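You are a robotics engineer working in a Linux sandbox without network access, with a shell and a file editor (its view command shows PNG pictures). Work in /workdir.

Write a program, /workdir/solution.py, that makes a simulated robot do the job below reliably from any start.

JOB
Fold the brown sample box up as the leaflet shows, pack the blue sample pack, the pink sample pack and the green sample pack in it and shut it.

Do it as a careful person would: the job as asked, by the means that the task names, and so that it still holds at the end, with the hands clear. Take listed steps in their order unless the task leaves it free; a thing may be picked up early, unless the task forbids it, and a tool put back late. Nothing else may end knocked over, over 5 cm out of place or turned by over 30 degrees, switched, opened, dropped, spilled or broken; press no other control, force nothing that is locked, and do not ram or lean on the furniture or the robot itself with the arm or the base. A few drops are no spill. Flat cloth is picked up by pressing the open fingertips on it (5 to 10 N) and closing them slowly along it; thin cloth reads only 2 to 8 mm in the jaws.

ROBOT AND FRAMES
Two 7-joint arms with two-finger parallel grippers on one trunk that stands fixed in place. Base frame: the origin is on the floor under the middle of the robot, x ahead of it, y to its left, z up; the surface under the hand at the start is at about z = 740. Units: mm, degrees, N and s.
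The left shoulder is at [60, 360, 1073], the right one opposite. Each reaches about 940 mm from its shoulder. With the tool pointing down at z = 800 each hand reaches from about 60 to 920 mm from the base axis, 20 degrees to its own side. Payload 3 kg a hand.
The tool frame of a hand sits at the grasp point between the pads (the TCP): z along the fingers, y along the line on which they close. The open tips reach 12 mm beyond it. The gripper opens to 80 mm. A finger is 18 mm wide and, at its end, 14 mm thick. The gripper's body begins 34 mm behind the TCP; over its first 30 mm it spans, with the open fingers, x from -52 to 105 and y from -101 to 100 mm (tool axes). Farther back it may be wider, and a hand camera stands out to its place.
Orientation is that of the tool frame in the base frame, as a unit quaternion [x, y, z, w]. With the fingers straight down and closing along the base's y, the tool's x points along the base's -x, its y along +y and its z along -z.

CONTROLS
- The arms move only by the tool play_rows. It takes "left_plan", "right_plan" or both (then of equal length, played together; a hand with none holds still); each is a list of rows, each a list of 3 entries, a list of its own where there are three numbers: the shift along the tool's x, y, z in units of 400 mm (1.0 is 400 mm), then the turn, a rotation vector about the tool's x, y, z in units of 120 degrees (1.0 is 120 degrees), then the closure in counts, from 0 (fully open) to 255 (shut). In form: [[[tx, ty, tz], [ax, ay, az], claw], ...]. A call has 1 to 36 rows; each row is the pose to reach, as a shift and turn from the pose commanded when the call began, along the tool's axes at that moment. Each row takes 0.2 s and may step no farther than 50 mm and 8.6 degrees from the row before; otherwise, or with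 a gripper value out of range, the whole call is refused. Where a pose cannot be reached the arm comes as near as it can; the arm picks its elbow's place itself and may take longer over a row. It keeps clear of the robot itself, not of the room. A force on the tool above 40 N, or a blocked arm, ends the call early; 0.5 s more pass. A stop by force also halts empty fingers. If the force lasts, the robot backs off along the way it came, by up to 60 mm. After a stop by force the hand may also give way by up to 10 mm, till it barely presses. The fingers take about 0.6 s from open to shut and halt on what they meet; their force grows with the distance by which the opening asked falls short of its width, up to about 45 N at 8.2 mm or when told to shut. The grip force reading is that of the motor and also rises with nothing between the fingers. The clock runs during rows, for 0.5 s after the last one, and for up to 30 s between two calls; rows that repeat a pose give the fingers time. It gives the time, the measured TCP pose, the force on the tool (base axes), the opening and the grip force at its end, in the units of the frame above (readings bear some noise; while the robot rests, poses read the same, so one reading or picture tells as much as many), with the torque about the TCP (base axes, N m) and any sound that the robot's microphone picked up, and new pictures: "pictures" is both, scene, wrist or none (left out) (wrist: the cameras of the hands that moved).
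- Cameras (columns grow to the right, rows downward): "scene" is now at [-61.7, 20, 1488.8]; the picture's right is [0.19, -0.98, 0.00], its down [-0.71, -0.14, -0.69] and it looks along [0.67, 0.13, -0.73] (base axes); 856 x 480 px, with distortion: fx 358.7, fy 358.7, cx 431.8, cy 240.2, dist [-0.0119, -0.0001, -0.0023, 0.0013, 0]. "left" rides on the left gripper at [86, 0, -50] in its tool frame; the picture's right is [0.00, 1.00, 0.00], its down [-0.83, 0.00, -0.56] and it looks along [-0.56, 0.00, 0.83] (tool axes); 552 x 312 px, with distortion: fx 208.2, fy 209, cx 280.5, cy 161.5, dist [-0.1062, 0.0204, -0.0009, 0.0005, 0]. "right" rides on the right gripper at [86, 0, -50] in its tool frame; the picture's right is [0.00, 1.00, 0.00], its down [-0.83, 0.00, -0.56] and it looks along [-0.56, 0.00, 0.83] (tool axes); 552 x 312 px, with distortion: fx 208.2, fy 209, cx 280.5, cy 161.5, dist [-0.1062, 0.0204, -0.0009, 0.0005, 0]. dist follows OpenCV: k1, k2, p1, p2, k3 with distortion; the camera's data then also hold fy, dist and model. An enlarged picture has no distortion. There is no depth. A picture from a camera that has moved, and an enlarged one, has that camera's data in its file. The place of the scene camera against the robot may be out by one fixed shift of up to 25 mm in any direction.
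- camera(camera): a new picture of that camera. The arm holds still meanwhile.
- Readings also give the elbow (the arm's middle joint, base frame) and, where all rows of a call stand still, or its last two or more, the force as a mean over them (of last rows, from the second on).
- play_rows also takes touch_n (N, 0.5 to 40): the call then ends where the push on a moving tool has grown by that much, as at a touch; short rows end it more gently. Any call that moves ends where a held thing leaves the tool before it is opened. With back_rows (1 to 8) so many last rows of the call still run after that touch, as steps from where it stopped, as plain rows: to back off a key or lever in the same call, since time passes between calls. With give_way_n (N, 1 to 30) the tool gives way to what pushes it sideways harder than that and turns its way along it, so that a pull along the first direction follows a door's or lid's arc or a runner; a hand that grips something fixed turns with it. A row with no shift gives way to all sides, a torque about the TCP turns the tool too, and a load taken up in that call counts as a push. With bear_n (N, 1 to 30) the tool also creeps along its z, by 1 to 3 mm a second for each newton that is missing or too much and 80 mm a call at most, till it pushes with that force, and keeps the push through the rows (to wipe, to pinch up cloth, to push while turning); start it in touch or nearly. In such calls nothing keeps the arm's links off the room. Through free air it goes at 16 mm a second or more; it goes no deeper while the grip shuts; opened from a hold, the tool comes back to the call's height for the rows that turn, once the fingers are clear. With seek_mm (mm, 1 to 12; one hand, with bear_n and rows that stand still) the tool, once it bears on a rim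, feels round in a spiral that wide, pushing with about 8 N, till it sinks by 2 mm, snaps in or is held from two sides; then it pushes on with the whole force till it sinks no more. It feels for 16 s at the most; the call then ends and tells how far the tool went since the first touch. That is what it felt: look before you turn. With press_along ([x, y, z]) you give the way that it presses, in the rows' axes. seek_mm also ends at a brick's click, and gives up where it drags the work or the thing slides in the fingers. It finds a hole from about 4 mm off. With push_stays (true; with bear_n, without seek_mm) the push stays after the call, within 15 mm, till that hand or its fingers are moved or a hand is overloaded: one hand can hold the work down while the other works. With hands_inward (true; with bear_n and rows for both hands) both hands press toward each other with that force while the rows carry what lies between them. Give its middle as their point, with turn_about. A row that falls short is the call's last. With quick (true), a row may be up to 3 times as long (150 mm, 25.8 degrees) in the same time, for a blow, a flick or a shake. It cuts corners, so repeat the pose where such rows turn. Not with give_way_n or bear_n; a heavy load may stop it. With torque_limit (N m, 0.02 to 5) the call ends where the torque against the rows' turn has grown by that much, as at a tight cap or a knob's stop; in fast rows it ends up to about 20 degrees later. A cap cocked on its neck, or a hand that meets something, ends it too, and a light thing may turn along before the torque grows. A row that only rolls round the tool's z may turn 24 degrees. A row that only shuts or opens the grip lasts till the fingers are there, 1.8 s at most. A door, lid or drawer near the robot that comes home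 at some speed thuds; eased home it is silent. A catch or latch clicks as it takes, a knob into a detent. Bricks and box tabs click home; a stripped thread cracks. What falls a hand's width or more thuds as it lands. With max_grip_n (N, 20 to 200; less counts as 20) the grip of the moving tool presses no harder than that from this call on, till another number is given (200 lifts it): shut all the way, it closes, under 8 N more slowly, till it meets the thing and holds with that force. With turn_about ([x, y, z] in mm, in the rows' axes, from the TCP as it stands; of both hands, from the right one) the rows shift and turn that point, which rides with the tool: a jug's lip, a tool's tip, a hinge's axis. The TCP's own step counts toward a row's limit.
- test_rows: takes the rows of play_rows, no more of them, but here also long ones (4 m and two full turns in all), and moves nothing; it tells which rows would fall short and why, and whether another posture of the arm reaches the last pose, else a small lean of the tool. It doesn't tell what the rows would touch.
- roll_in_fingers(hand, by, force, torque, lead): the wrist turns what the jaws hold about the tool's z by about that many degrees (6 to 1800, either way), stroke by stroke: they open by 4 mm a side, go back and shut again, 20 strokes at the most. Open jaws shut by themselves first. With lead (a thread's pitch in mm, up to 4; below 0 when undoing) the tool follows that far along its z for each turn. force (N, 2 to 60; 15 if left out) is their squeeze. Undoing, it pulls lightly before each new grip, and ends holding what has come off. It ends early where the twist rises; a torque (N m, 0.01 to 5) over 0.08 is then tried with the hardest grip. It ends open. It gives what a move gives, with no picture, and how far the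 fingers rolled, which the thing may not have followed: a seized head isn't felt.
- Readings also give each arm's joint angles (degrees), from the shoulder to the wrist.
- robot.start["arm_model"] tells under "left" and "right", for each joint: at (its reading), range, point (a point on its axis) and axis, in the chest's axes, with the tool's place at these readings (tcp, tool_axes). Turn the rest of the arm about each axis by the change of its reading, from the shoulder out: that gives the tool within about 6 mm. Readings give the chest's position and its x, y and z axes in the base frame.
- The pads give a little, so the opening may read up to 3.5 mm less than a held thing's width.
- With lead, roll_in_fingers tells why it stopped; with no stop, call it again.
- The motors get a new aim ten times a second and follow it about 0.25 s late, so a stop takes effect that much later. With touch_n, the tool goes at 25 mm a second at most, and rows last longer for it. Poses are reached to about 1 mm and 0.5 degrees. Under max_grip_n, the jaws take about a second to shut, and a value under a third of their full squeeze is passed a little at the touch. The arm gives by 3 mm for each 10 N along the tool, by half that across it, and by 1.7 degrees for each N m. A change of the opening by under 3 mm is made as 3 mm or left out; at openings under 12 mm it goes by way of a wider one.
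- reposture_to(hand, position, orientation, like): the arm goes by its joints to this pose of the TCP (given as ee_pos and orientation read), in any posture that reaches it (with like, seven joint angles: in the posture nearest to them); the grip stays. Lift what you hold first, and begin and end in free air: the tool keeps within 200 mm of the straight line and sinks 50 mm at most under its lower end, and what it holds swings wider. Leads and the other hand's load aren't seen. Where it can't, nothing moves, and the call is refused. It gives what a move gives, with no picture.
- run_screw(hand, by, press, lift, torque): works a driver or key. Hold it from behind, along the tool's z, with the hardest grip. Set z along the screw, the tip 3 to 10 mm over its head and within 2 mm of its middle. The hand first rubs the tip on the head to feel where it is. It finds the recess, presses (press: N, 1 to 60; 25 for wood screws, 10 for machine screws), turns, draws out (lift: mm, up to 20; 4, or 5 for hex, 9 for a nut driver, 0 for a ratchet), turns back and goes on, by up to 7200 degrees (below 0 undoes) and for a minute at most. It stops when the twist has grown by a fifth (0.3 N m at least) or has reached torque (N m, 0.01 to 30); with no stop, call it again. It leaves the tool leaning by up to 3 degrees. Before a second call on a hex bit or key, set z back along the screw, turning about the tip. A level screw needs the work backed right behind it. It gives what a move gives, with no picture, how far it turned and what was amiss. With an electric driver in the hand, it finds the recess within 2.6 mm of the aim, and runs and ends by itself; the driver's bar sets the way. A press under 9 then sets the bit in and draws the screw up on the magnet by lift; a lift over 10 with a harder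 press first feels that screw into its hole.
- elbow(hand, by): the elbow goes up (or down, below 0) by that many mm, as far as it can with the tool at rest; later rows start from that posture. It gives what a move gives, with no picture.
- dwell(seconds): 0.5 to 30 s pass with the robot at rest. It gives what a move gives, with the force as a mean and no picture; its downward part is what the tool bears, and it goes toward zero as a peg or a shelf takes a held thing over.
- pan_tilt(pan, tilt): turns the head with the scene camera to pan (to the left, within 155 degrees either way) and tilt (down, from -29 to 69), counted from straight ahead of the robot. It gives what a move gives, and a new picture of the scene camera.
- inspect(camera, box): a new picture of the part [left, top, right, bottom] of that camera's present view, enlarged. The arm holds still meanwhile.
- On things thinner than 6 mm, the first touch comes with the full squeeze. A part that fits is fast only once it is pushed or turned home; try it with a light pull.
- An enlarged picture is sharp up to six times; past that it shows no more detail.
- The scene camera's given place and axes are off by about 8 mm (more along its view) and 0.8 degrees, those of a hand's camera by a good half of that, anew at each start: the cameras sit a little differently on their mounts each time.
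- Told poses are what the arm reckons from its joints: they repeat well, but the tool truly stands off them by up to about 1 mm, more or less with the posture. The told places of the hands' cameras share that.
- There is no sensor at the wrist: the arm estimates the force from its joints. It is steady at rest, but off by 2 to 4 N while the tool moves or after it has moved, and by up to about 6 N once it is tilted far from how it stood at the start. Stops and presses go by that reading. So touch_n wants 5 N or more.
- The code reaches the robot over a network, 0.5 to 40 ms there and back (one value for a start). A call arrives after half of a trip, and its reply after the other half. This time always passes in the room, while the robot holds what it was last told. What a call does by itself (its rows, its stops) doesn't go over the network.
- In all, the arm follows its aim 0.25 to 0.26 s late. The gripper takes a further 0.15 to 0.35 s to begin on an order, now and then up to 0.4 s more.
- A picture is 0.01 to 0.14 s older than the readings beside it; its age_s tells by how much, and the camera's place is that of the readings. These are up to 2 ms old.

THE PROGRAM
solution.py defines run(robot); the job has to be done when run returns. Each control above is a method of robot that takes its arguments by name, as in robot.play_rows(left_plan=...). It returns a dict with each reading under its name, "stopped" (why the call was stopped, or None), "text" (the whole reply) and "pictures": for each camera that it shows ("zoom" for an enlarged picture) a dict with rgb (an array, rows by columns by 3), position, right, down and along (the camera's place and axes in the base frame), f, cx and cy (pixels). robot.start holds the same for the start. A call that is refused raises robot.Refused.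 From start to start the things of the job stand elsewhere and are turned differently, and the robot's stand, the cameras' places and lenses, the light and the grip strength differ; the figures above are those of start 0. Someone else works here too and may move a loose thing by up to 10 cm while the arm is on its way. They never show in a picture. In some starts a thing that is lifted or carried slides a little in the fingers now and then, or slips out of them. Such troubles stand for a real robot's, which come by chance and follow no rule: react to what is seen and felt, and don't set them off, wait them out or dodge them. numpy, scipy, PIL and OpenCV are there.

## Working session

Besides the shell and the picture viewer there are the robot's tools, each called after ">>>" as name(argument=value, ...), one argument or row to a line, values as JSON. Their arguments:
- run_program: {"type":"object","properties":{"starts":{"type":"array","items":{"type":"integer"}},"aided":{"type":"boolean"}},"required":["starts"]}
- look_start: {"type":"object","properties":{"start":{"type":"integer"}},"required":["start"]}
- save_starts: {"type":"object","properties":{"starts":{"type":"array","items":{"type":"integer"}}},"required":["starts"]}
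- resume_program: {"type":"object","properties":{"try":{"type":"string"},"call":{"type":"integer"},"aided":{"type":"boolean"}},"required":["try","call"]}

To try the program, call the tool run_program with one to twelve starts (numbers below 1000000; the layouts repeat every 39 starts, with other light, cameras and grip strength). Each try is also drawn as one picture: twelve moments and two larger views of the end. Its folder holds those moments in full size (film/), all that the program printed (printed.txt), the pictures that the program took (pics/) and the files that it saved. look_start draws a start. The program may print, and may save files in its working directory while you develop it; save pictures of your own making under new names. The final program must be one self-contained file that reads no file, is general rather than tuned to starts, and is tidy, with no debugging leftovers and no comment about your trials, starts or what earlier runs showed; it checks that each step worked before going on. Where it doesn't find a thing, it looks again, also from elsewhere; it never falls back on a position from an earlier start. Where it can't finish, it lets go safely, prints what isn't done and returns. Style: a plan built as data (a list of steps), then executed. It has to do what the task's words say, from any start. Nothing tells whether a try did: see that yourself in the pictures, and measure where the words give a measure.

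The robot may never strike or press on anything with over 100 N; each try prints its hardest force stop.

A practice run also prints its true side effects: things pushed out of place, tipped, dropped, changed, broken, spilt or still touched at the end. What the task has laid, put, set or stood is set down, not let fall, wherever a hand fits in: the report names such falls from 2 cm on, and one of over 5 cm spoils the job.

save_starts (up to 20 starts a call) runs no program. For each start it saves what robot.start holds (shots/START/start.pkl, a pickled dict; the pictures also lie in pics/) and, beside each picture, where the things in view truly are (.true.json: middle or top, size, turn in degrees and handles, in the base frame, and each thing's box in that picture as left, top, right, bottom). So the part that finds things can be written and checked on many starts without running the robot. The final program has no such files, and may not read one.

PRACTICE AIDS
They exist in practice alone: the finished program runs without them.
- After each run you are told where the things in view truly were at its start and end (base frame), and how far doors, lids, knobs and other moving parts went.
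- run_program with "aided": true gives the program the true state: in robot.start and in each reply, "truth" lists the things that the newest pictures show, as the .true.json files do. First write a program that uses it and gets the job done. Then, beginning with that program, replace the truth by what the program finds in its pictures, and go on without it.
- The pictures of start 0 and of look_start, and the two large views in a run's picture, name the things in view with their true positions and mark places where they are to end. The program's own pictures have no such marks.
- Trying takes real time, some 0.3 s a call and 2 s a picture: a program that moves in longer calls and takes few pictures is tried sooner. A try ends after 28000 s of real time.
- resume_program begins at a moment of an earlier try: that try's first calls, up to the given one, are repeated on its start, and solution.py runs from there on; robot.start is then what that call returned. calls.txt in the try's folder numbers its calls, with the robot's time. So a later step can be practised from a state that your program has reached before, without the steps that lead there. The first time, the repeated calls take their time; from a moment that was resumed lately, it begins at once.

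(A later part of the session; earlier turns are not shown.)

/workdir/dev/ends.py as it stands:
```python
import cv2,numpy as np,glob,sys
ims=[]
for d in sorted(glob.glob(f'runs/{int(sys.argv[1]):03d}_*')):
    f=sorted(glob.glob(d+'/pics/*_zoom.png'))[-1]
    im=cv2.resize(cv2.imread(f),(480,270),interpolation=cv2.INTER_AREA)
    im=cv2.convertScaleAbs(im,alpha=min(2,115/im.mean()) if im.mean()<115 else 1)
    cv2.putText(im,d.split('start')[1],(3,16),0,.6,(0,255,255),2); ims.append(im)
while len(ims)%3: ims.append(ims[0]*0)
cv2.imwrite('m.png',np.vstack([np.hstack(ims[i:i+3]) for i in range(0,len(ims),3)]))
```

>>> run_program(
  starts=[4036,4037,4038,4039,4040,4041,4042,4043,4044,4045,4046,4047],
  aided=false,
)

```text
start 4036: the program ran to its end; ended at 725 s after 380 calls; force stops 0; side effects: none; picture: runs/120_start4036/film.png
truly, at the start (base frame, mm): brown sample box middle [643.0, -33.0, 741.0], turned 156.0 degrees; blue sample pack middle [485.0, 199.0, 749.0], turned -94.0 degrees; brown sample box inside top [642.0, -35.0, 743.0], turned 156.0 degrees; pink sample pack middle [698.0, 289.0, 749.0], turned 44.0 degrees; green sample pack middle [598.0, 258.0, 749.0], turned 84.0 degrees; brown sample box back wall middle [601.0, -130.0, 741.0], turned to -0.0 degrees (shut 90.0, open 0.0); brown sample box right back ear middle [495.0, -83.0, 741.0], turned to 0.0 degrees (shut 90.0, open 0.0); brown sample box right side middle [537.0, 13.0, 741.0], turned to 0.0 degrees (shut 90.0, open 0.0); brown sample box right lid wing middle [463.0, -183.0, 741.0], turned to 0.0 degrees (shut 90.0, open 0.0); brown sample box lid middle [561.0, -222.0, 741.0], turned to 0.0 degrees (shut 90.0, open 0.0); brown sample box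 left back ear middle [707.0, -176.0, 741.0], turned to 0.0 degrees (shut 90.0, open 0.0); brown sample box left side middle [749.0, -79.0, 741.0], turned to 0.0 degrees (shut 90.0, open 0.0); brown sample box left lid wing middle [656.0, -267.0, 741.0], turned to 0.0 degrees (shut 90.0, open 0.0); brown sample box right front ear middle [580.0, 112.0, 741.0], turned to -0.0 degrees (shut 90.0, open 0.0); brown sample box front wall middle [685.0, 64.0, 741.0], turned to -0.0 degrees (shut 90.0, open 0.0); brown sample box lid flap middle [522.0, -310.0, 741.0], turned to 0.0 degrees (shut 90.0, open 0.0)
truly, at the end (base frame, mm): brown sample box middle [574.0, -42.0, 741.0], turned 178.0 degrees; blue sample pack middle [625.0, -46.0, 752.0], turned -92.0 degrees; brown sample box inside top [574.0, -44.0, 743.0], turned 178.0 degrees; pink sample pack middle [584.0, -46.0, 752.0], turned 88.0 degrees; green sample pack middle [533.0, -42.0, 752.0], turned 88.0 degrees; brown sample box right back ear middle [507.0, -118.0, 766.0], turned to 89.4 degrees (shut 90.0, open 0.0); brown sample box back wall middle [571.0, -125.0, 766.0], turned to 87.6 degrees (shut 90.0, open 0.0); brown sample box left back ear middle [636.0, -123.0, 766.0], turned to 89.4 degrees (shut 90.0, open 0.0)
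truly, parts that move: brown sample box back wall turns from 90 (shut) to 0 (open) degrees: -0 at the start, -0.7 to 90.5 on the way, 87.6 at the end; brown sample box right back ear turns from 90 (shut) to 0 (open) degrees: 0 at the start, -6.3 to 165.2 on the way, 89.4 at the end; brown sample box right side turns from 90 (shut) to 0 (open) degrees: 0 at the start, 0 to 137.6 on the way, 89.6 at the end; brown sample box right lid wing turns from 90 (shut) to 0 (open) degrees: 0 at the start, 0 to 154.1 on the way, 88.7 at the end; brown sample box lid turns from 90 (shut) to 0 (open) degrees: 0 at the start, -1.1 to 94.6 on the way, 94.6 at the end; brown sample box left back ear turns from 90 (shut) to 0 (open) degrees: 0 at the start, -11.4 to 164.1 on the way, 89.4 at the end; brown sample box left side turns from 90 (shut) to 0 (open) degrees: 0 at the start, 0 to 140 on the way, 89.6 at the end; brown sample box left lid wing turns from 90 (shut) to 0 (open) degrees: 0 at the start, 0 to 158.6 on the way, 91.1 at the end

start 4037: the program ran to its end; ended at 826 s after 444 calls; force stops 0; side effects: none; picture: runs/120_start4037/film.png
truly, at the start (base frame, mm): brown sample box middle [722.0, -264.0, 741.0], turned 15.0 degrees; blue sample pack middle [628.0, 158.0, 749.0], turned -91.0 degrees; brown sample box inside top [722.0, -263.0, 743.0], turned 15.0 degrees; pink sample pack middle [749.0, 128.0, 749.0], turned -83.0 degrees; green sample pack middle [846.0, 184.0, 749.0], turned 140.0 degrees; brown sample box left side middle [610.0, -295.0, 741.0], turned to 0.0 degrees (shut 90.0, open 0.0); brown sample box left back ear middle [583.0, -193.0, 741.0], turned to 0.0 degrees (shut 90.0, open 0.0); brown sample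 box left front ear middle [639.0, -398.0, 741.0], turned to -0.0 degrees (shut 90.0, open 0.0); brown sample box left lid wing middle [565.0, -90.0, 741.0], turned to 0.0 degrees (shut 90.0, open 0.0); brown sample box lid flap middle [643.0, 27.0, 741.0], turned to 0.0 degrees (shut 90.0, open 0.0); brown sample box back wall middle [694.0, -162.0, 741.0], turned to -0.0 degrees (shut 90.0, open 0.0); brown sample box front wall middle [750.0, -366.0, 741.0], turned to -0.0 degrees (shut 90.0, open 0.0); brown sample box wall top middle [757.0, -393.0, 741.0], turned to -0.0 degrees (shut 90.0, open 0.0); brown sample box inner wall middle [764.0, -419.0, 741.0], turned to 0.0 degrees (shut 90.0, open 0.0); brown sample box lid middle [668.0, -65.0, 741.0], turned to 0.0 degrees (shut 90.0, open 0.0); brown sample box right lid wing middle [769.0, -35.0, 741.0], turned to 0.0 degrees (shut 90.0, open 0.0)
truly, at the end (base frame, mm): brown sample box middle [649.0, -38.0, 741.0], turned -180.0 degrees; blue sample pack middle [698.0, -40.0, 752.0], turned -89.0 degrees; brown sample box inside top [649.0, -40.0, 743.0], turned -180.0 degrees; pink sample pack middle [658.0, -42.0, 752.0], turned -89.0 degrees; green sample pack middle [606.0, -41.0, 752.0], turned 90.0 degrees; brown sample box right back ear middle [584.0, -116.0, 766.0], turned to 89.4 degrees (shut 90.0, open 0.0)
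truly, parts that move: brown sample box left side turns from 90 (shut) to 0 (open) degrees: 0 at the start, 0 to 137.5 on the way, 89.6 at the end; brown sample box left back ear turns from 90 (shut) to 0 (open) degrees: 0 at the start, -6.2 to 162.1 on the way, 89.4 at the end; brown sample box left front ear turns from 90 (shut) to 0 (open) degrees: -0 at the start, -6.3 to 136.1 on the way, 89.6 at the end; brown sample box left lid wing turns from 90 (shut) to 0 (open) degrees: 0 at the start, 0 to 160.7 on the way, 92.2 at the end; brown sample box lid flap turns from 90 (shut) to 0 (open) degrees: 0 at the start, 0 to 102 on the way, 85.2 at the end; brown sample box back wall turns from 90 (shut) to 0 (open) degrees: -0 at the start, -1.1 to 90.5 on the way, 87.9 at the end; brown sample box front wall turns from 90 (shut) to 0 (open) degrees: -0 at the start, -1.8 to 90.9 on the way, 89.4 at the end; brown sample box wall top turns from 90 (shut) to 0 (open) degrees: -0 at the start, -0.4 to 89.4 on the way, 89.1 at the end

start 4038: the program ran to its end; ended at 810 s after 434 calls; force stops 0; side effects: none; picture: runs/120_start4038/film.png
truly, at the start (base frame, mm): brown sample box middle [701.0, -260.0, 741.0], turned -169.0 degrees; blue sample pack middle [624.0, 190.0, 749.0], turned 121.0 degrees; brown sample box inside top [701.0, -261.0, 743.0], turned -169.0 degrees; pink sample pack middle [729.0, 50.0, 749.0], turned -110.0 degrees; green sample pack middle [594.0, 48.0, 749.0], turned -13.0 degrees; brown sample box right side middle [587.0, -282.0, 741.0], turned to 0.0 degrees (shut 90.0, open 0.0); brown sample box right front ear middle [567.0, -176.0, 741.0], turned to -0.0 degrees (shut 90.0, open 0.0); brown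 sample box right back ear middle [608.0, -385.0, 741.0], turned to 0.0 degrees (shut 90.0, open 0.0); brown sample box front wall middle [680.0, -156.0, 741.0], turned to -0.0 degrees (shut 90.0, open 0.0); brown sample box wall top middle [675.0, -129.0, 741.0], turned to -0.0 degrees (shut 90.0, open 0.0); brown sample box inner wall middle [670.0, -103.0, 741.0], turned to 0.0 degrees (shut 90.0, open 0.0); brown sample box back wall middle [721.0, -363.0, 741.0], turned to -0.0 degrees (shut 90.0, open 0.0); brown sample box right lid wing middle [637.0, -485.0, 741.0], turned to 0.0 degrees (shut 90.0, open 0.0)
truly, at the end (base frame, mm): brown sample box middle [605.0, -42.0, 741.0], turned -180.0 degrees; blue sample pack middle [655.0, -43.0, 752.0], turned 90.0 degrees; pink sample pack middle [614.0, -44.0, 752.0], turned -90.0 degrees; green sample pack middle [566.0, -43.0, 752.0], turned -90.0 degrees; brown sample box right back ear middle [540.0, -121.0, 766.0], turned to 89.5 degrees (shut 90.0, open 0.0); brown sample box back wall middle [605.0, -125.0, 766.0], turned to 87.5 degrees (shut 90.0, open 0.0)
truly, parts that move: brown sample box right side turns from 90 (shut) to 0 (open) degrees: 0 at the start, 0 to 136.9 on the way, 89.6 at the end; brown sample box right front ear turns from 90 (shut) to 0 (open) degrees: -0 at the start, -4.9 to 134.7 on the way, 89.6 at the end; brown sample box right back ear turns from 90 (shut) to 0 (open) degrees: 0 at the start, -4.9 to 164.1 on the way, 89.5 at the end; brown sample box front wall turns from 90 (shut) to 0 (open) degrees: -0 at the start, -0.5 to 90.8 on the way, 89.4 at the end; brown sample box wall top turns from 90 (shut) to 0 (open) degrees: -0 at the start, -0.4 to 88.2 on the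 way, 88.1 at the end; brown sample box inner wall turns from 90 (shut) to 0 (open) degrees: 0 at the start, -0.3 to 109.7 on the way, 91.1 at the end; brown sample box back wall turns from 90 (shut) to 0 (open) degrees: -0 at the start, -1.1 to 90.5 on the way, 87.5 at the end; brown sample box right lid wing turns from 90 (shut) to 0 (open) degrees: 0 at the start, -1.7 to 159.5 on the way, 91.7 at the end

start 4039: the program ran to its end; ended at 811 s after 435 calls; force stops 0; side effects: none; picture: runs/120_start4039/film.png
truly, at the start (base frame, mm): brown sample box middle [670.0, -311.0, 741.0], turned -173.0 degrees; blue sample pack middle [515.0, 137.0, 749.0], turned 160.0 degrees; brown sample box inside top [670.0, -312.0, 743.0], turned -173.0 degrees; pink sample pack middle [513.0, 7.0, 749.0], turned 173.0 degrees; green sample pack middle [762.0, 104.0, 749.0], turned 57.0 degrees; brown sample box right side middle [555.0, -326.0, 741.0], turned to 0.0 degrees (shut 90.0, open 0.0); brown sample box right front ear middle [541.0, -219.0, 741.0], turned to -0.0 degrees (shut 90.0, open 0.0); brown sample box right back ear middle [569.0, -430.0, 741.0], turned to 0.0 degrees (shut 90.0, open 0.0); brown sample box front wall middle [656.0, -206.0, 741.0], turned to -0.0 degrees (shut 90.0, open 0.0); brown sample box wall top middle [653.0, -179.0, 741.0], turned to -0.0 degrees (shut 90.0, open 0.0); brown sample box inner wall middle [649.0, -152.0, 741.0], turned to 0.0 degrees (shut 90.0, open 0.0); brown sample box back wall middle [683.0, -416.0, 741.0], turned to -0.0 degrees (shut 90.0, open 0.0); brown sample box right lid wing middle [592.0, -532.0, 741.0], turned to 0.0 degrees (shut 90.0, open 0.0); brown sample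 box left side middle [784.0, -296.0, 741.0], turned to 0.0 degrees (shut 90.0, open 0.0); brown sample box left front ear middle [771.0, -189.0, 741.0], turned to -0.0 degrees (shut 90.0, open 0.0); brown sample box lid middle [696.0, -515.0, 741.0], turned to 0.0 degrees (shut 90.0, open 0.0)
truly, at the end (base frame, mm): brown sample box middle [564.0, -46.0, 741.0], turned 179.0 degrees; blue sample pack middle [612.0, -49.0, 752.0], turned 89.0 degrees; pink sample pack middle [571.0, -56.0, 752.0], turned -91.0 degrees; green sample pack middle [524.0, -49.0, 752.0], turned 89.0 degrees; brown sample box right back ear middle [499.0, -124.0, 766.0], turned to 89.4 degrees (shut 90.0, open 0.0); brown sample box back wall middle [563.0, -128.0, 766.0], turned to 88.0 degrees (shut 90.0, open 0.0); brown sample box left back ear middle [628.0, -125.0, 766.0], turned to 89.4 degrees (shut 90.0, open 0.0)
truly, parts that move: brown sample box right side turns from 90 (shut) to 0 (open) degrees: 0 at the start, 0 to 136.6 on the way, 89.6 at the end; brown sample box right front ear turns from 90 (shut) to 0 (open) degrees: -0 at the start, -4.3 to 135 on the way, 89.6 at the end; brown sample box right back ear turns from 90 (shut) to 0 (open) degrees: 0 at the start, -4.2 to 164.4 on the way, 89.4 at the end; brown sample box front wall turns from 90 (shut) to 0 (open) degrees: -0 at the start, -0.6 to 90.7 on the way, 89.4 at the end; brown sample box wall top turns from 90 (shut) to 0 (open) degrees: -0 at the start, -0.4 to 88.5 on the way, 88.3 at the end; brown sample box inner wall turns from 90 (shut) to 0 (open) degrees: 0 at the start, 0 to 112.8 on the way, 90.8 at the end; brown sample box back wall turns from 90 (shut) to 0 (open) degrees: -0 at the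 start, -0.2 to 90.5 on the way, 88 at the end; brown sample box right lid wing turns from 90 (shut) to 0 (open) degrees: 0 at the start, 0 to 155.6 on the way, 89.6 at the end

start 4040: the program ran to its end; ended at 814 s after 437 calls; force stops 1, the hardest at 40 N; side effects: none; picture: runs/120_start4040/film.png
truly, at the start (base frame, mm): brown sample box middle [606.0, -230.0, 741.0], turned 148.0 degrees; blue sample pack middle [509.0, 83.0, 749.0], turned 91.0 degrees; brown sample box inside top [605.0, -232.0, 743.0], turned 148.0 degrees; pink sample pack middle [620.0, 51.0, 749.0], turned -121.0 degrees; green sample pack middle [854.0, 30.0, 749.0], turned 40.0 degrees; brown sample box right back ear middle [453.0, -260.0, 741.0], turned to 0.0 degrees (shut 90.0, open 0.0); brown sample box right lid wing middle [407.0, -354.0, 741.0], turned to 0.0 degrees (shut 90.0, open 0.0); brown sample box back wall middle [551.0, -320.0, 741.0], turned to -0.0 degrees (shut 90.0, open 0.0); brown sample box right side middle [508.0, -170.0, 741.0], turned to 0.0 degrees (shut 90.0, open 0.0); brown sample box lid middle [498.0, -406.0, 741.0], turned to -0.0 degrees (shut 90.0, open 0.0); brown sample box lid flap middle [448.0, -488.0, 741.0], turned to 0.0 degrees (shut 90.0, open 0.0); brown sample box left back ear middle [650.0, -380.0, 741.0], turned to 0.0 degrees (shut 90.0, open 0.0); brown sample box left lid wing middle [587.0, -464.0, 741.0], turned to 0.0 degrees (shut 90.0, open 0.0); brown sample box right front ear middle [564.0, -78.0, 741.0], turned to -0.0 degrees (shut 90.0, open 0.0); brown sample box left side middle [705.0, -291.0, 741.0], turned to 0.0 degrees (shut 90.0, open 0.0); brown sample box front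 wall middle [662.0, -140.0, 741.0], turned to -0.0 degrees (shut 90.0, open 0.0)
truly, at the end (base frame, mm): brown sample box middle [576.0, -41.0, 741.0], turned 178.0 degrees; blue sample pack middle [624.0, -46.0, 752.0], turned 87.0 degrees; brown sample box inside top [576.0, -42.0, 743.0], turned 178.0 degrees; pink sample pack middle [583.0, -49.0, 752.0], turned -93.0 degrees; green sample pack middle [535.0, -41.0, 752.0], turned 88.0 degrees; brown sample box right back ear middle [509.0, -117.0, 766.0], turned to 89.4 degrees (shut 90.0, open 0.0); brown sample box back wall middle [574.0, -123.0, 766.0], turned to 87.9 degrees (shut 90.0, open 0.0); brown sample box left back ear middle [638.0, -121.0, 766.0], turned to 89.4 degrees (shut 90.0, open 0.0)
truly, parts that move: brown sample box right back ear turns from 90 (shut) to 0 (open) degrees: 0 at the start, -4.9 to 167.2 on the way, 89.4 at the end; brown sample box right lid wing turns from 90 (shut) to 0 (open) degrees: 0 at the start, 0 to 156.7 on the way, 90.3 at the end; brown sample box back wall turns from 90 (shut) to 0 (open) degrees: -0 at the start, -0.6 to 90.5 on the way, 87.9 at the end; brown sample box right side turns from 90 (shut) to 0 (open) degrees: 0 at the start, 0 to 136.9 on the way, 89.6 at the end; brown sample box lid turns from 90 (shut) to 0 (open) degrees: -0 at the start, -1 to 94.6 on the way, 94.6 at the end; brown sample box lid flap turns from 90 (shut) to 0 (open) degrees: 0 at the start, 0 to 104 on the way, 85.2 at the end; brown sample box left back ear turns from 90 (shut) to 0 (open) degrees: 0 at the start, -7.1 to 162.2 on the way, 89.4 at the end; brown sample box left lid wing turns from 90 (shut) to 0 (open) degrees: 0 at the start, 0 to 159.8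 on the way, 91.9 at the end
fold the near side up: stopped in row 3 (right hand): the force on the tool passed its limit at 40 N (the readings are from after the stop); the commanded pose is now the measured one

start 4041: the program ran to its end; ended at 820 s after 444 calls; force stops 2, the hardest at 40 N; side effects: none; picture: runs/120_start4041/film.png
truly, at the start (base frame, mm): brown sample box middle [545.0, -80.0, 741.0], turned -167.0 degrees; blue sample pack middle [500.0, 193.0, 749.0], turned 56.0 degrees; brown sample box inside top [546.0, -81.0, 743.0], turned -167.0 degrees; pink sample pack middle [588.0, 220.0, 749.0], turned -90.0 degrees; green sample pack middle [683.0, 252.0, 749.0], turned -89.0 degrees; brown sample box back wall middle [570.0, -183.0, 741.0], turned to -0.0 degrees (shut 90.0, open 0.0); brown sample box left back ear middle [682.0, -155.0, 741.0], turned to 0.0 degrees (shut 90.0, open 0.0); brown sample box left side middle [658.0, -53.0, 741.0], turned to 0.0 degrees (shut 90.0, open 0.0); brown sample box lid middle [593.0, -280.0, 741.0], turned to 0.0 degrees (shut 90.0, open 0.0); brown sample box left lid wing middle [696.0, -259.0, 741.0], turned to 0.0 degrees (shut 90.0, open 0.0); brown sample box right back ear middle [457.0, -209.0, 741.0], turned to 0.0 degrees (shut 90.0, open 0.0); brown sample box right side middle [433.0, -106.0, 741.0], turned to 0.0 degrees (shut 90.0, open 0.0); brown sample box inner wall middle [509.0, 76.0, 741.0], turned to 0.0 degrees (shut 90.0, open 0.0); brown sample box front wall middle [521.0, 23.0, 741.0], turned to -0.0 degrees (shut 90.0, open 0.0); brown sample box left front ear middle [633.0, 51.0, 741.0], turned to -0.0 degrees (shut 90.0, open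 0.0); brown sample box right lid wing middle [491.0, -308.0, 741.0], turned to 0.0 degrees (shut 90.0, open 0.0)
truly, at the end (base frame, mm): brown sample box middle [577.0, -44.0, 741.0], turned 179.0 degrees; blue sample pack middle [626.0, -48.0, 752.0], turned 88.0 degrees; pink sample pack middle [585.0, -48.0, 752.0], turned -92.0 degrees; green sample pack middle [536.0, -46.0, 752.0], turned -91.0 degrees; brown sample box right back ear middle [510.0, -121.0, 766.0], turned to 89.4 degrees (shut 90.0, open 0.0); brown sample box back wall middle [575.0, -126.0, 766.0], turned to 87.5 degrees (shut 90.0, open 0.0); brown sample box left back ear middle [640.0, -123.0, 766.0], turned to 89.4 degrees (shut 90.0, open 0.0)
truly, parts that move: brown sample box back wall turns from 90 (shut) to 0 (open) degrees: -0 at the start, -0.3 to 90.5 on the way, 87.5 at the end; brown sample box left back ear turns from 90 (shut) to 0 (open) degrees: 0 at the start, -6.6 to 163.8 on the way, 89.4 at the end; brown sample box left side turns from 90 (shut) to 0 (open) degrees: 0 at the start, 0 to 137.7 on the way, 89.6 at the end; brown sample box lid turns from 90 (shut) to 0 (open) degrees: 0 at the start, -1.1 to 94.9 on the way, 94.9 at the end; brown sample box left lid wing turns from 90 (shut) to 0 (open) degrees: 0 at the start, 0 to 158.1 on the way, 90.7 at the end; brown sample box right back ear turns from 90 (shut) to 0 (open) degrees: 0 at the start, -6 to 166.8 on the way, 89.4 at the end; brown sample box right side turns from 90 (shut) to 0 (open) degrees: 0 at the start, 0 to 137.4 on the way, 89.6 at the end; brown sample box inner wall turns from 90 (shut) to 0 (open) degrees: 0 at the start, 0 to 112.6 on the way, 89.8 at the end
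fold the near side up: stopped in row 3 (left hand): the force on the tool passed its limit at 40 N (the readings are from after the stop); the commanded pose is now the measured one
fold the near side up: stopped in row 3 (left hand): the force on the tool passed its limit at 40 N (the readings are from after the stop); the commanded pose is now the measured one

start 4042: the program ran to its end; ended at 851 s after 459 calls; force stops 0; side effects: none; picture: runs/120_start4042/film.png
truly, at the start (base frame, mm): brown sample box middle [572.0, -233.0, 741.0], turned 179.0 degrees; blue sample pack middle [505.0, 115.0, 749.0], turned 118.0 degrees; brown sample box inside top [572.0, -234.0, 743.0], turned 179.0 degrees; pink sample pack middle [792.0, 19.0, 749.0], turned -101.0 degrees; green sample pack middle [674.0, 67.0, 749.0], turned -56.0 degrees; brown sample box right side middle [456.0, -230.0, 741.0], turned to 0.0 degrees (shut 90.0, open 0.0); brown sample box right back ear middle [454.0, -336.0, 741.0], turned to 0.0 degrees (shut 90.0, open 0.0); brown sample box right front ear middle [458.0, -123.0, 741.0], turned to -0.0 degrees (shut 90.0, open 0.0); brown sample box back wall middle [570.0, -339.0, 741.0], turned to -0.0 degrees (shut 90.0, open 0.0); brown sample box front wall middle [574.0, -127.0, 741.0], turned to -0.0 degrees (shut 90.0, open 0.0); brown sample box wall top middle [574.0, -100.0, 741.0], turned to -0.0 degrees (shut 90.0, open 0.0); brown sample box inner wall middle [575.0, -73.0, 741.0], turned to 0.0 degrees (shut 90.0, open 0.0); brown sample box left side middle [687.0, -235.0, 741.0], turned to 0.0 degrees (shut 90.0, open 0.0); brown sample box right lid wing middle [462.0, -440.0, 741.0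], turned to 0.0 degrees (shut 90.0, open 0.0); brown sample box lid middle [567.0, -439.0, 741.0], turned to 0.0 degrees (shut 90.0, open 0.0); brown sample box left back ear middle [685.0, -340.0, 741.0], turned to 0.0 degrees (shut 90.0, open 0.0)
truly, at the end (base frame, mm): brown sample box middle [578.0, -38.0, 741.0], turned 179.0 degrees; blue sample pack middle [627.0, -42.0, 752.0], turned 88.0 degrees; pink sample pack middle [586.0, -39.0, 752.0], turned -92.0 degrees; green sample pack middle [538.0, -37.0, 752.0], turned -91.0 degrees; brown sample box right back ear middle [512.0, -115.0, 766.0], turned to 89.6 degrees (shut 90.0, open 0.0); brown sample box back wall middle [576.0, -120.0, 766.0], turned to 87.5 degrees (shut 90.0, open 0.0)
truly, parts that move: brown sample box right side turns from 90 (shut) to 0 (open) degrees: 0 at the start, 0 to 137.3 on the way, 89.6 at the end; brown sample box right back ear turns from 90 (shut) to 0 (open) degrees: 0 at the start, -5.8 to 164.4 on the way, 89.6 at the end; brown sample box right front ear turns from 90 (shut) to 0 (open) degrees: -0 at the start, -5.8 to 136.3 on the way, 89.6 at the end; brown sample box back wall turns from 90 (shut) to 0 (open) degrees: -0 at the start, -1 to 90.5 on the way, 87.5 at the end; brown sample box front wall turns from 90 (shut) to 0 (open) degrees: -0 at the start, -0.1 to 90.6 on the way, 89.4 at the end; brown sample box wall top turns from 90 (shut) to 0 (open) degrees: -0 at the start, -0.3 to 87.9 on the way, 87 at the end; brown sample box inner wall turns from 90 (shut) to 0 (open) degrees: 0 at the start, 0 to 113.2 on the way, 92.2 at the end; brown sample box left side turns from 90 (shut) to 0 (open) degrees: 0 at the start, 0 to 138.4 on the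 way, 89.6 at the end

start 4043: the program ran to its end; ended at 875 s after 472 calls; force stops 3, the hardest at 40 N; side effects: none; picture: runs/120_start4043/film.png
truly, at the start (base frame, mm): brown sample box middle [556.0, -213.0, 741.0], turned 153.0 degrees; blue sample pack middle [427.0, 166.0, 749.0], turned -25.0 degrees; brown sample box inside top [555.0, -215.0, 743.0], turned 153.0 degrees; pink sample pack middle [605.0, 168.0, 749.0], turned -42.0 degrees; green sample pack middle [406.0, -6.0, 749.0], turned -129.0 degrees; brown sample box back wall middle [508.0, -307.0, 741.0], turned to -0.0 degrees (shut 90.0, open 0.0); brown sample box left back ear middle [610.0, -360.0, 741.0], turned to 0.0 degrees (shut 90.0, open 0.0); brown sample box left side middle [659.0, -266.0, 741.0], turned to 0.0 degrees (shut 90.0, open 0.0); brown sample box lid middle [462.0, -397.0, 741.0], turned to 0.0 degrees (shut 90.0, open 0.0); brown sample box left lid wing middle [554.0, -448.0, 741.0], turned to 0.0 degrees (shut 90.0, open 0.0); brown sample box right back ear middle [405.0, -254.0, 741.0], turned to 0.0 degrees (shut 90.0, open 0.0); brown sample box right side middle [453.0, -160.0, 741.0], turned to 0.0 degrees (shut 90.0, open 0.0); brown sample box front wall middle [605.0, -119.0, 741.0], turned to -0.0 degrees (shut 90.0, open 0.0); brown sample box left front ear middle [708.0, -171.0, 741.0], turned to -0.0 degrees (shut 90.0, open 0.0); brown sample box wall top middle [617.0, -95.0, 741.0], turned to -0.0 degrees (shut 90.0, open 0.0); brown sample box right lid wing middle [366.0, -351.0, 741.0], turned to 0.0 degrees (shut 90.0, open 0.0)
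truly, at the end (base frame, mm): brown sample box middle [498.0, -40.0, 741.0], turned 179.0 degrees; blue sample pack middle [547.0, -45.0, 752.0], turned -93.0 degrees; brown sample box inside top [498.0, -42.0, 743.0], turned 179.0 degrees; pink sample pack middle [507.0, -45.0, 752.0], turned -93.0 degrees; green sample pack middle [456.0, -42.0, 752.0], turned -92.0 degrees; brown sample box back wall middle [496.0, -123.0, 766.0], turned to 87.5 degrees (shut 90.0, open 0.0); brown sample box right back ear middle [432.0, -117.0, 766.0], turned to 89.5 degrees (shut 90.0, open 0.0); brown sample box left back ear middle [561.0, -120.0, 766.0], turned to 89.5 degrees (shut 90.0, open 0.0)
truly, parts that move: brown sample box back wall turns from 90 (shut) to 0 (open) degrees: -0 at the start, -1 to 90.5 on the way, 87.5 at the end; brown sample box left back ear turns from 90 (shut) to 0 (open) degrees: 0 at the start, -5.8 to 164.4 on the way, 89.5 at the end; brown sample box left side turns from 90 (shut) to 0 (open) degrees: 0 at the start, 0 to 137.4 on the way, 89.6 at the end; brown sample box lid turns from 90 (shut) to 0 (open) degrees: 0 at the start, -1.1 to 94.9 on the way, 94.9 at the end; brown sample box left lid wing turns from 90 (shut) to 0 (open) degrees: 0 at the start, 0 to 159.4 on the way, 91.6 at the end; brown sample box right back ear turns from 90 (shut) to 0 (open) degrees: 0 at the start, -4.7 to 165.2 on the way, 89.5 at the end; brown sample box right side turns from 90 (shut) to 0 (open) degrees: 0 at the start, 0 to 136.8 on the way, 89.6 at the end; brown sample box front wall turns from 90 (shut) to 0 (open) degrees: -0 at the start, -0 to 90.9 on the way, 89.4 at the end
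fold the near side up: stopped in row 2 (right hand): the force on the tool passed its limit at 40 N (the readings are from after the stop); the commanded pose is now the measured one
fold the near side up: stopped in row 3 (right hand): the force on the tool passed its limit at 40 N (the readings are from after the stop); the commanded pose is now the measured one
fold the near side up: stopped in row 3 (right hand): the force on the tool passed its limit at 40 N (the readings are from after the stop); the commanded pose is now the measured one
pack the green pack: stopped in row 8 (left hand): the held thing left the tool; the commanded pose is now the measured one

start 4044: the program ran to its end; ended at 794 s after 417 calls; force stops 0; side effects: none; picture: runs/120_start4044/film.png
truly, at the start (base frame, mm): brown sample box middle [638.0, -328.0, 741.0], turned 161.0 degrees; blue sample pack middle [656.0, 39.0, 749.0], turned -91.0 degrees; brown sample box inside top [637.0, -330.0, 743.0], turned 161.0 degrees; pink sample pack middle [698.0, -74.0, 749.0], turned -2.0 degrees; green sample pack middle [474.0, -155.0, 749.0], turned -8.0 degrees; brown sample box right back ear middle [494.0, -390.0, 741.0], turned to 0.0 degrees (shut 90.0, open 0.0); brown sample box inner wall middle [690.0, -177.0, 741.0], turned to 0.0 degrees (shut 90.0, open 0.0); brown sample box right side middle [528.0, -291.0, 741.0], turned to 0.0 degrees (shut 90.0, open 0.0); brown sample box right front ear middle [564.0, -189.0, 741.0], turned to -0.0 degrees (shut 90.0, open 0.0); brown sample box wall top middle [681.0, -202.0, 741.0], turned to -0.0 degrees (shut 90.0, open 0.0); brown sample box right lid wing middle [470.0, -492.0, 741.0],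 turned to 0.0 degrees (shut 90.0, open 0.0); brown sample box front wall middle [672.0, -228.0, 741.0], turned to -0.0 degrees (shut 90.0, open 0.0); brown sample box back wall middle [603.0, -428.0, 741.0], turned to -0.0 degrees (shut 90.0, open 0.0); brown sample box lid middle [571.0, -523.0, 741.0], turned to 0.0 degrees (shut 90.0, open 0.0); brown sample box left front ear middle [782.0, -264.0, 741.0], turned to -0.0 degrees (shut 90.0, open 0.0); brown sample box lid flap middle [540.0, -614.0, 741.0], turned to 0.0 degrees (shut 90.0, open 0.0)
truly, at the end (base frame, mm): brown sample box middle [574.0, -49.0, 741.0], turned 178.0 degrees; blue sample pack middle [622.0, -52.0, 752.0], turned -92.0 degrees; brown sample box inside top [574.0, -51.0, 743.0], turned 178.0 degrees; pink sample pack middle [582.0, -52.0, 752.0], turned 88.0 degrees; green sample pack middle [534.0, -49.0, 752.0], turned 88.0 degrees; brown sample box right back ear middle [507.0, -125.0, 766.0], turned to 89.5 degrees (shut 90.0, open 0.0); brown sample box back wall middle [571.0, -131.0, 766.0], turned to 88.1 degrees (shut 90.0, open 0.0); brown sample box left back ear middle [636.0, -129.0, 766.0], turned to 89.5 degrees (shut 90.0, open 0.0)
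truly, parts that move: brown sample box right back ear turns from 90 (shut) to 0 (open) degrees: 0 at the start, -5.9 to 166 on the way, 89.5 at the end; brown sample box inner wall turns from 90 (shut) to 0 (open) degrees: 0 at the start, 0 to 110.6 on the way, 90.2 at the end; brown sample box right side turns from 90 (shut) to 0 (open) degrees: 0 at the start, 0 to 137.4 on the way, 89.6 at the end; brown sample box right front ear turns from 90 (shut) to 0 (open) degrees: -0 at the start, -5.9 to 135.4 on the way, 89.6 at the end; brown sample box wall top turns from 90 (shut) to 0 (open) degrees: -0 at the start, -0.4 to 89.5 on the way, 89 at the end; brown sample box right lid wing turns from 90 (shut) to 0 (open) degrees: 0 at the start, 0 to 157.8 on the way, 91 at the end; brown sample box front wall turns from 90 (shut) to 0 (open) degrees: -0 at the start, -0.5 to 90.7 on the way, 89.4 at the end; brown sample box back wall turns from 90 (shut) to 0 (open) degrees: -0 at the start, -0.4 to 90.5 on the way, 88.1 at the end

start 4045: the program ran to its end; ended at 756 s after 401 calls; force stops 0; side effects: none; picture: runs/120_start4045/film.png
truly, at the start (base frame, mm): brown sample box middle [566.0, -166.0, 741.0], turned -166.0 degrees; blue sample pack middle [501.0, 170.0, 749.0], turned 135.0 degrees; brown sample box inside top [566.0, -168.0, 743.0], turned -166.0 degrees; pink sample pack middle [638.0, 117.0, 749.0], turned -80.0 degrees; green sample pack middle [730.0, 196.0, 749.0], turned -128.0 degrees; brown sample box right side middle [454.0, -194.0, 741.0], turned to 0.0 degrees (shut 90.0, open 0.0); brown sample box front wall middle [541.0, -63.0, 741.0], turned to -0.0 degrees (shut 90.0, open 0.0); brown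 sample box right front ear middle [428.0, -90.0, 741.0], turned to -0.0 degrees (shut 90.0, open 0.0); brown sample box right back ear middle [479.0, -296.0, 741.0], turned to 0.0 degrees (shut 90.0, open 0.0); brown sample box back wall middle [591.0, -269.0, 741.0], turned to -0.0 degrees (shut 90.0, open 0.0); brown sample box wall top middle [534.0, -37.0, 741.0], turned to -0.0 degrees (shut 90.0, open 0.0); brown sample box inner wall middle [528.0, -11.0, 741.0], turned to 0.0 degrees (shut 90.0, open 0.0); brown sample box left side middle [678.0, -138.0, 741.0], turned to 0.0 degrees (shut 90.0, open 0.0); brown sample box left front ear middle [652.0, -34.0, 741.0], turned to -0.0 degrees (shut 90.0, open 0.0); brown sample box left back ear middle [703.0, -241.0, 741.0], turned to 0.0 degrees (shut 90.0, open 0.0); brown sample box lid middle [616.0, -366.0, 741.0], turned to 0.0 degrees (shut 90.0, open 0.0)
truly, at the end (base frame, mm): brown sample box middle [513.0, -41.0, 741.0], turned 178.0 degrees; blue sample pack middle [563.0, -49.0, 752.0], turned 87.0 degrees; pink sample pack middle [522.0, -48.0, 752.0], turned -93.0 degrees; green sample pack middle [473.0, -43.0, 752.0], turned -93.0 degrees; brown sample box back wall middle [510.0, -123.0, 766.0], turned to 89.1 degrees (shut 90.0, open 0.0); brown sample box right back ear middle [446.0, -117.0, 766.0], turned to 89.5 degrees (shut 90.0, open 0.0); brown sample box left back ear middle [575.0, -121.0, 766.0], turned to 89.5 degrees (shut 90.0, open 0.0); leaflet middle [874.0, -334.0, 873.0], turned -109.0 degrees
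truly, parts that move: brown sample box right side turns from 90 (shut) to 0 (open) degrees: 0 at the start, 0 to 136.4 on the way, 89.5 at the end; brown sample box front wall turns from 90 (shut) to 0 (open) degrees: -0 at the start, -0.8 to 90.6 on the way, 89.4 at the end; brown sample box right front ear turns from 90 (shut) to 0 (open) degrees: -0 at the start, -4 to 135.3 on the way, 89.6 at the end; brown sample box right back ear turns from 90 (shut) to 0 (open) degrees: 0 at the start, -4 to 163.3 on the way, 89.5 at the end; brown sample box back wall turns from 90 (shut) to 0 (open) degrees: -0 at the start, -0.3 to 90.6 on the way, 89.1 at the end; brown sample box wall top turns from 90 (shut) to 0 (open) degrees: -0 at the start, -0.4 to 89.5 on the way, 89.1 at the end; brown sample box inner wall turns from 90 (shut) to 0 (open) degrees: 0 at the start, 0 to 112.3 on the way, 90.1 at the end; brown sample box left side turns from 90 (shut) to 0 (open) degrees: 0 at the start, 0 to 138.5 on the way, 89.5 at the end

start 4046: the program ran to its end; ended at 761 s after 405 calls; force stops 0; side effects: none; picture: runs/120_start4046/film.png
truly, at the start (base frame, mm): brown sample box middle [576.0, -104.0, 741.0], turned 151.0 degrees; blue sample pack middle [503.0, 135.0, 749.0], turned 153.0 degrees; brown sample box inside top [575.0, -106.0, 743.0], turned 151.0 degrees; pink sample pack middle [634.0, 224.0, 749.0], turned 104.0 degrees; green sample pack middle [633.0, 111.0, 749.0], turned 153.0 degrees; brown sample box right front ear middle [528.0, 46.0, 741.0], turned to -0.0 degrees (shut 90.0, open 0.0); brown sample box back wall middle [524.0, -197.0, 741.0], turned to -0.0 degrees (shut 90.0, open 0.0); brown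 sample box lid middle [475.0, -284.0, 741.0], turned to 0.0 degrees (shut 90.0, open 0.0); brown sample box left lid wing middle [566.0, -339.0, 741.0], turned to 0.0 degrees (shut 90.0, open 0.0); brown sample box left back ear middle [625.0, -253.0, 741.0], turned to 0.0 degrees (shut 90.0, open 0.0); brown sample box right lid wing middle [382.0, -235.0, 741.0], turned to 0.0 degrees (shut 90.0, open 0.0); brown sample box right back ear middle [424.0, -140.0, 741.0], turned to 0.0 degrees (shut 90.0, open 0.0); brown sample box lid flap middle [428.0, -368.0, 741.0], turned to 0.0 degrees (shut 90.0, open 0.0); brown sample box left side middle [677.0, -161.0, 741.0], turned to 0.0 degrees (shut 90.0, open 0.0); brown sample box inner wall middle [654.0, 35.0, 741.0], turned to 0.0 degrees (shut 90.0, open 0.0); brown sample box wall top middle [641.0, 12.0, 741.0], turned to -0.0 degrees (shut 90.0, open 0.0)
truly, at the end (base frame, mm): brown sample box middle [562.0, -37.0, 741.0], turned 180.0 degrees; blue sample pack middle [611.0, -36.0, 752.0], turned 91.0 degrees; pink sample pack middle [571.0, -36.0, 752.0], turned 91.0 degrees; green sample pack middle [523.0, -34.0, 752.0], turned 90.0 degrees; brown sample box right back ear middle [497.0, -115.0, 766.0], turned to 89.4 degrees (shut 90.0, open 0.0); brown sample box back wall middle [561.0, -119.0, 766.0], turned to 87.8 degrees (shut 90.0, open 0.0); brown sample box left back ear middle [626.0, -115.0, 766.0], turned to 89.4 degrees (shut 90.0, open 0.0)
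truly, parts that move: brown sample box right front ear turns from 90 (shut) to 0 (open) degrees: -0 at the start, -6.8 to 134.7 on the way, 89.6 at the end; brown sample box back wall turns from 90 (shut) to 0 (open) degrees: -0 at the start, -0.2 to 90.5 on the way, 87.8 at the end; brown sample box lid turns from 90 (shut) to 0 (open) degrees: 0 at the start, -1.1 to 94.6 on the way, 94.6 at the end; brown sample box left lid wing turns from 90 (shut) to 0 (open) degrees: 0 at the start, 0 to 159.4 on the way, 91.5 at the end; brown sample box left back ear turns from 90 (shut) to 0 (open) degrees: 0 at the start, -4.2 to 168.1 on the way, 89.4 at the end; brown sample box right lid wing turns from 90 (shut) to 0 (open) degrees: 0 at the start, 0 to 157.3 on the way, 90.5 at the end; brown sample box right back ear turns from 90 (shut) to 0 (open) degrees: 0 at the start, -6.8 to 162.8 on the way, 89.4 at the end; brown sample box lid flap turns from 90 (shut) to 0 (open) degrees: 0 at the start, 0 to 102.1 on the way, 85.1 at the end

start 4047: the program ran to its end; ended at 745 s after 381 calls; force stops 0; side effects: none; picture: runs/120_start4047/film.png
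truly, at the start (base frame, mm): brown sample box middle [572.0, -144.0, 741.0], turned 167.0 degrees; blue sample pack middle [436.0, 266.0, 749.0], turned 95.0 degrees; brown sample box inside top [572.0, -146.0, 743.0], turned 167.0 degrees; pink sample pack middle [534.0, 168.0, 749.0], turned -6.0 degrees; green sample pack middle [673.0, 185.0, 749.0], turned -92.0 degrees; brown sample box left side middle [685.0, -170.0, 741.0], turned to 0.0 degrees (shut 90.0, open 0.0); brown sample box back wall middle [549.0, -247.0, 741.0], turned to -0.0 degrees (shut 90.0, open 0.0); brown sample box left back ear middle [662.0, -272.0, 741.0], turned to 0.0 degrees (shut 90.0, open 0.0); brown sample box front wall middle [596.0, -41.0, 741.0], turned to -0.0 degrees (shut 90.0, open 0.0); brown sample box left front ear middle [709.0, -65.0, 741.0], turned to -0.0 degrees (shut 90.0, open 0.0); brown sample box wall top middle [602.0, -14.0, 741.0], turned to -0.0 degrees (shut 90.0, open 0.0); brown sample box right side middle [460.0, -119.0, 741.0], turned to 0.0 degrees (shut 90.0, open 0.0); brown sample box inner wall middle [608.0, 12.0, 741.0], turned to 0.0 degrees (shut 90.0, open 0.0); brown sample box right back ear middle [437.0, -221.0, 741.0], turned to 0.0 degrees (shut 90.0, open 0.0); brown sample box lid middle [527.0, -345.0, 741.0], turned to 0.0 degrees (shut 90.0, open 0.0); brown sample box left lid wing middle [629.0, -372.0, 741.0], turned to 0.0 degrees (shut 90.0, open 0.0)
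truly, at the end (base frame, mm): brown sample box middle [521.0, -42.0, 741.0], turned 179.0 degrees; blue sample pack middle [570.0, -51.0, 752.0], turned 88.0 degrees; pink sample pack middle [529.0, -50.0, 752.0], turned 88.0 degrees; green sample pack middle [478.0, -48.0, 752.0], turned -91.0 degrees; brown sample box back wall middle [520.0, -124.0, 766.0], turned to 87.7 degrees (shut 90.0, open 0.0); brown sample box right back ear middle [455.0, -119.0, 766.0], turned to 89.4 degrees (shut 90.0, open 0.0); brown sample box left back ear middle [585.0, -121.0, 766.0], turned to 89.4 degrees (shut 90.0, open 0.0)
truly, parts that move: brown sample box left side turns from 90 (shut) to 0 (open) degrees: 0 at the start, 0 to 137.9 on the way, 89.6 at the end; brown sample box back wall turns from 90 (shut) to 0 (open) degrees: -0 at the start, -0.9 to 90.5 on the way, 87.7 at the end; brown sample box left back ear turns from 90 (shut) to 0 (open) degrees: 0 at the start, -6.9 to 162 on the way, 89.4 at the end; brown sample box front wall turns from 90 (shut) to 0 (open) degrees: -0 at the start, -0.2 to 90.9 on the way, 89.4 at the end; brown sample box left front ear turns from 90 (shut) to 0 (open) degrees: -0 at the start, -6.9 to 133.6 on the way, 89.9 at the end; brown sample box wall top turns from 90 (shut) to 0 (open) degrees: -0 at the start, -0.4 to 89 on the way, 88.6 at the end; brown sample box right side turns from 90 (shut) to 0 (open) degrees: 0 at the start, 0 to 136.8 on the way, 89.6 at the end; brown sample box inner wall turns from 90 (shut) to 0 (open) degrees: 0 at the start, 0 to 111.4 on the way, 90.6 at the end
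```

```bash
cd /workdir && python3 dev/ends.py 120 && ls -la solution.py m.png && cp -r src src_v10 && cp solution.py solution_clean_v10.py && wc -l solution.py
```

```text
-rw-r--r-- 1 agent agent 1948501 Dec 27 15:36 m.png
-rw-r--r-- 1 agent agent   85851 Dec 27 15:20 solution.py
1731 solution.py
```

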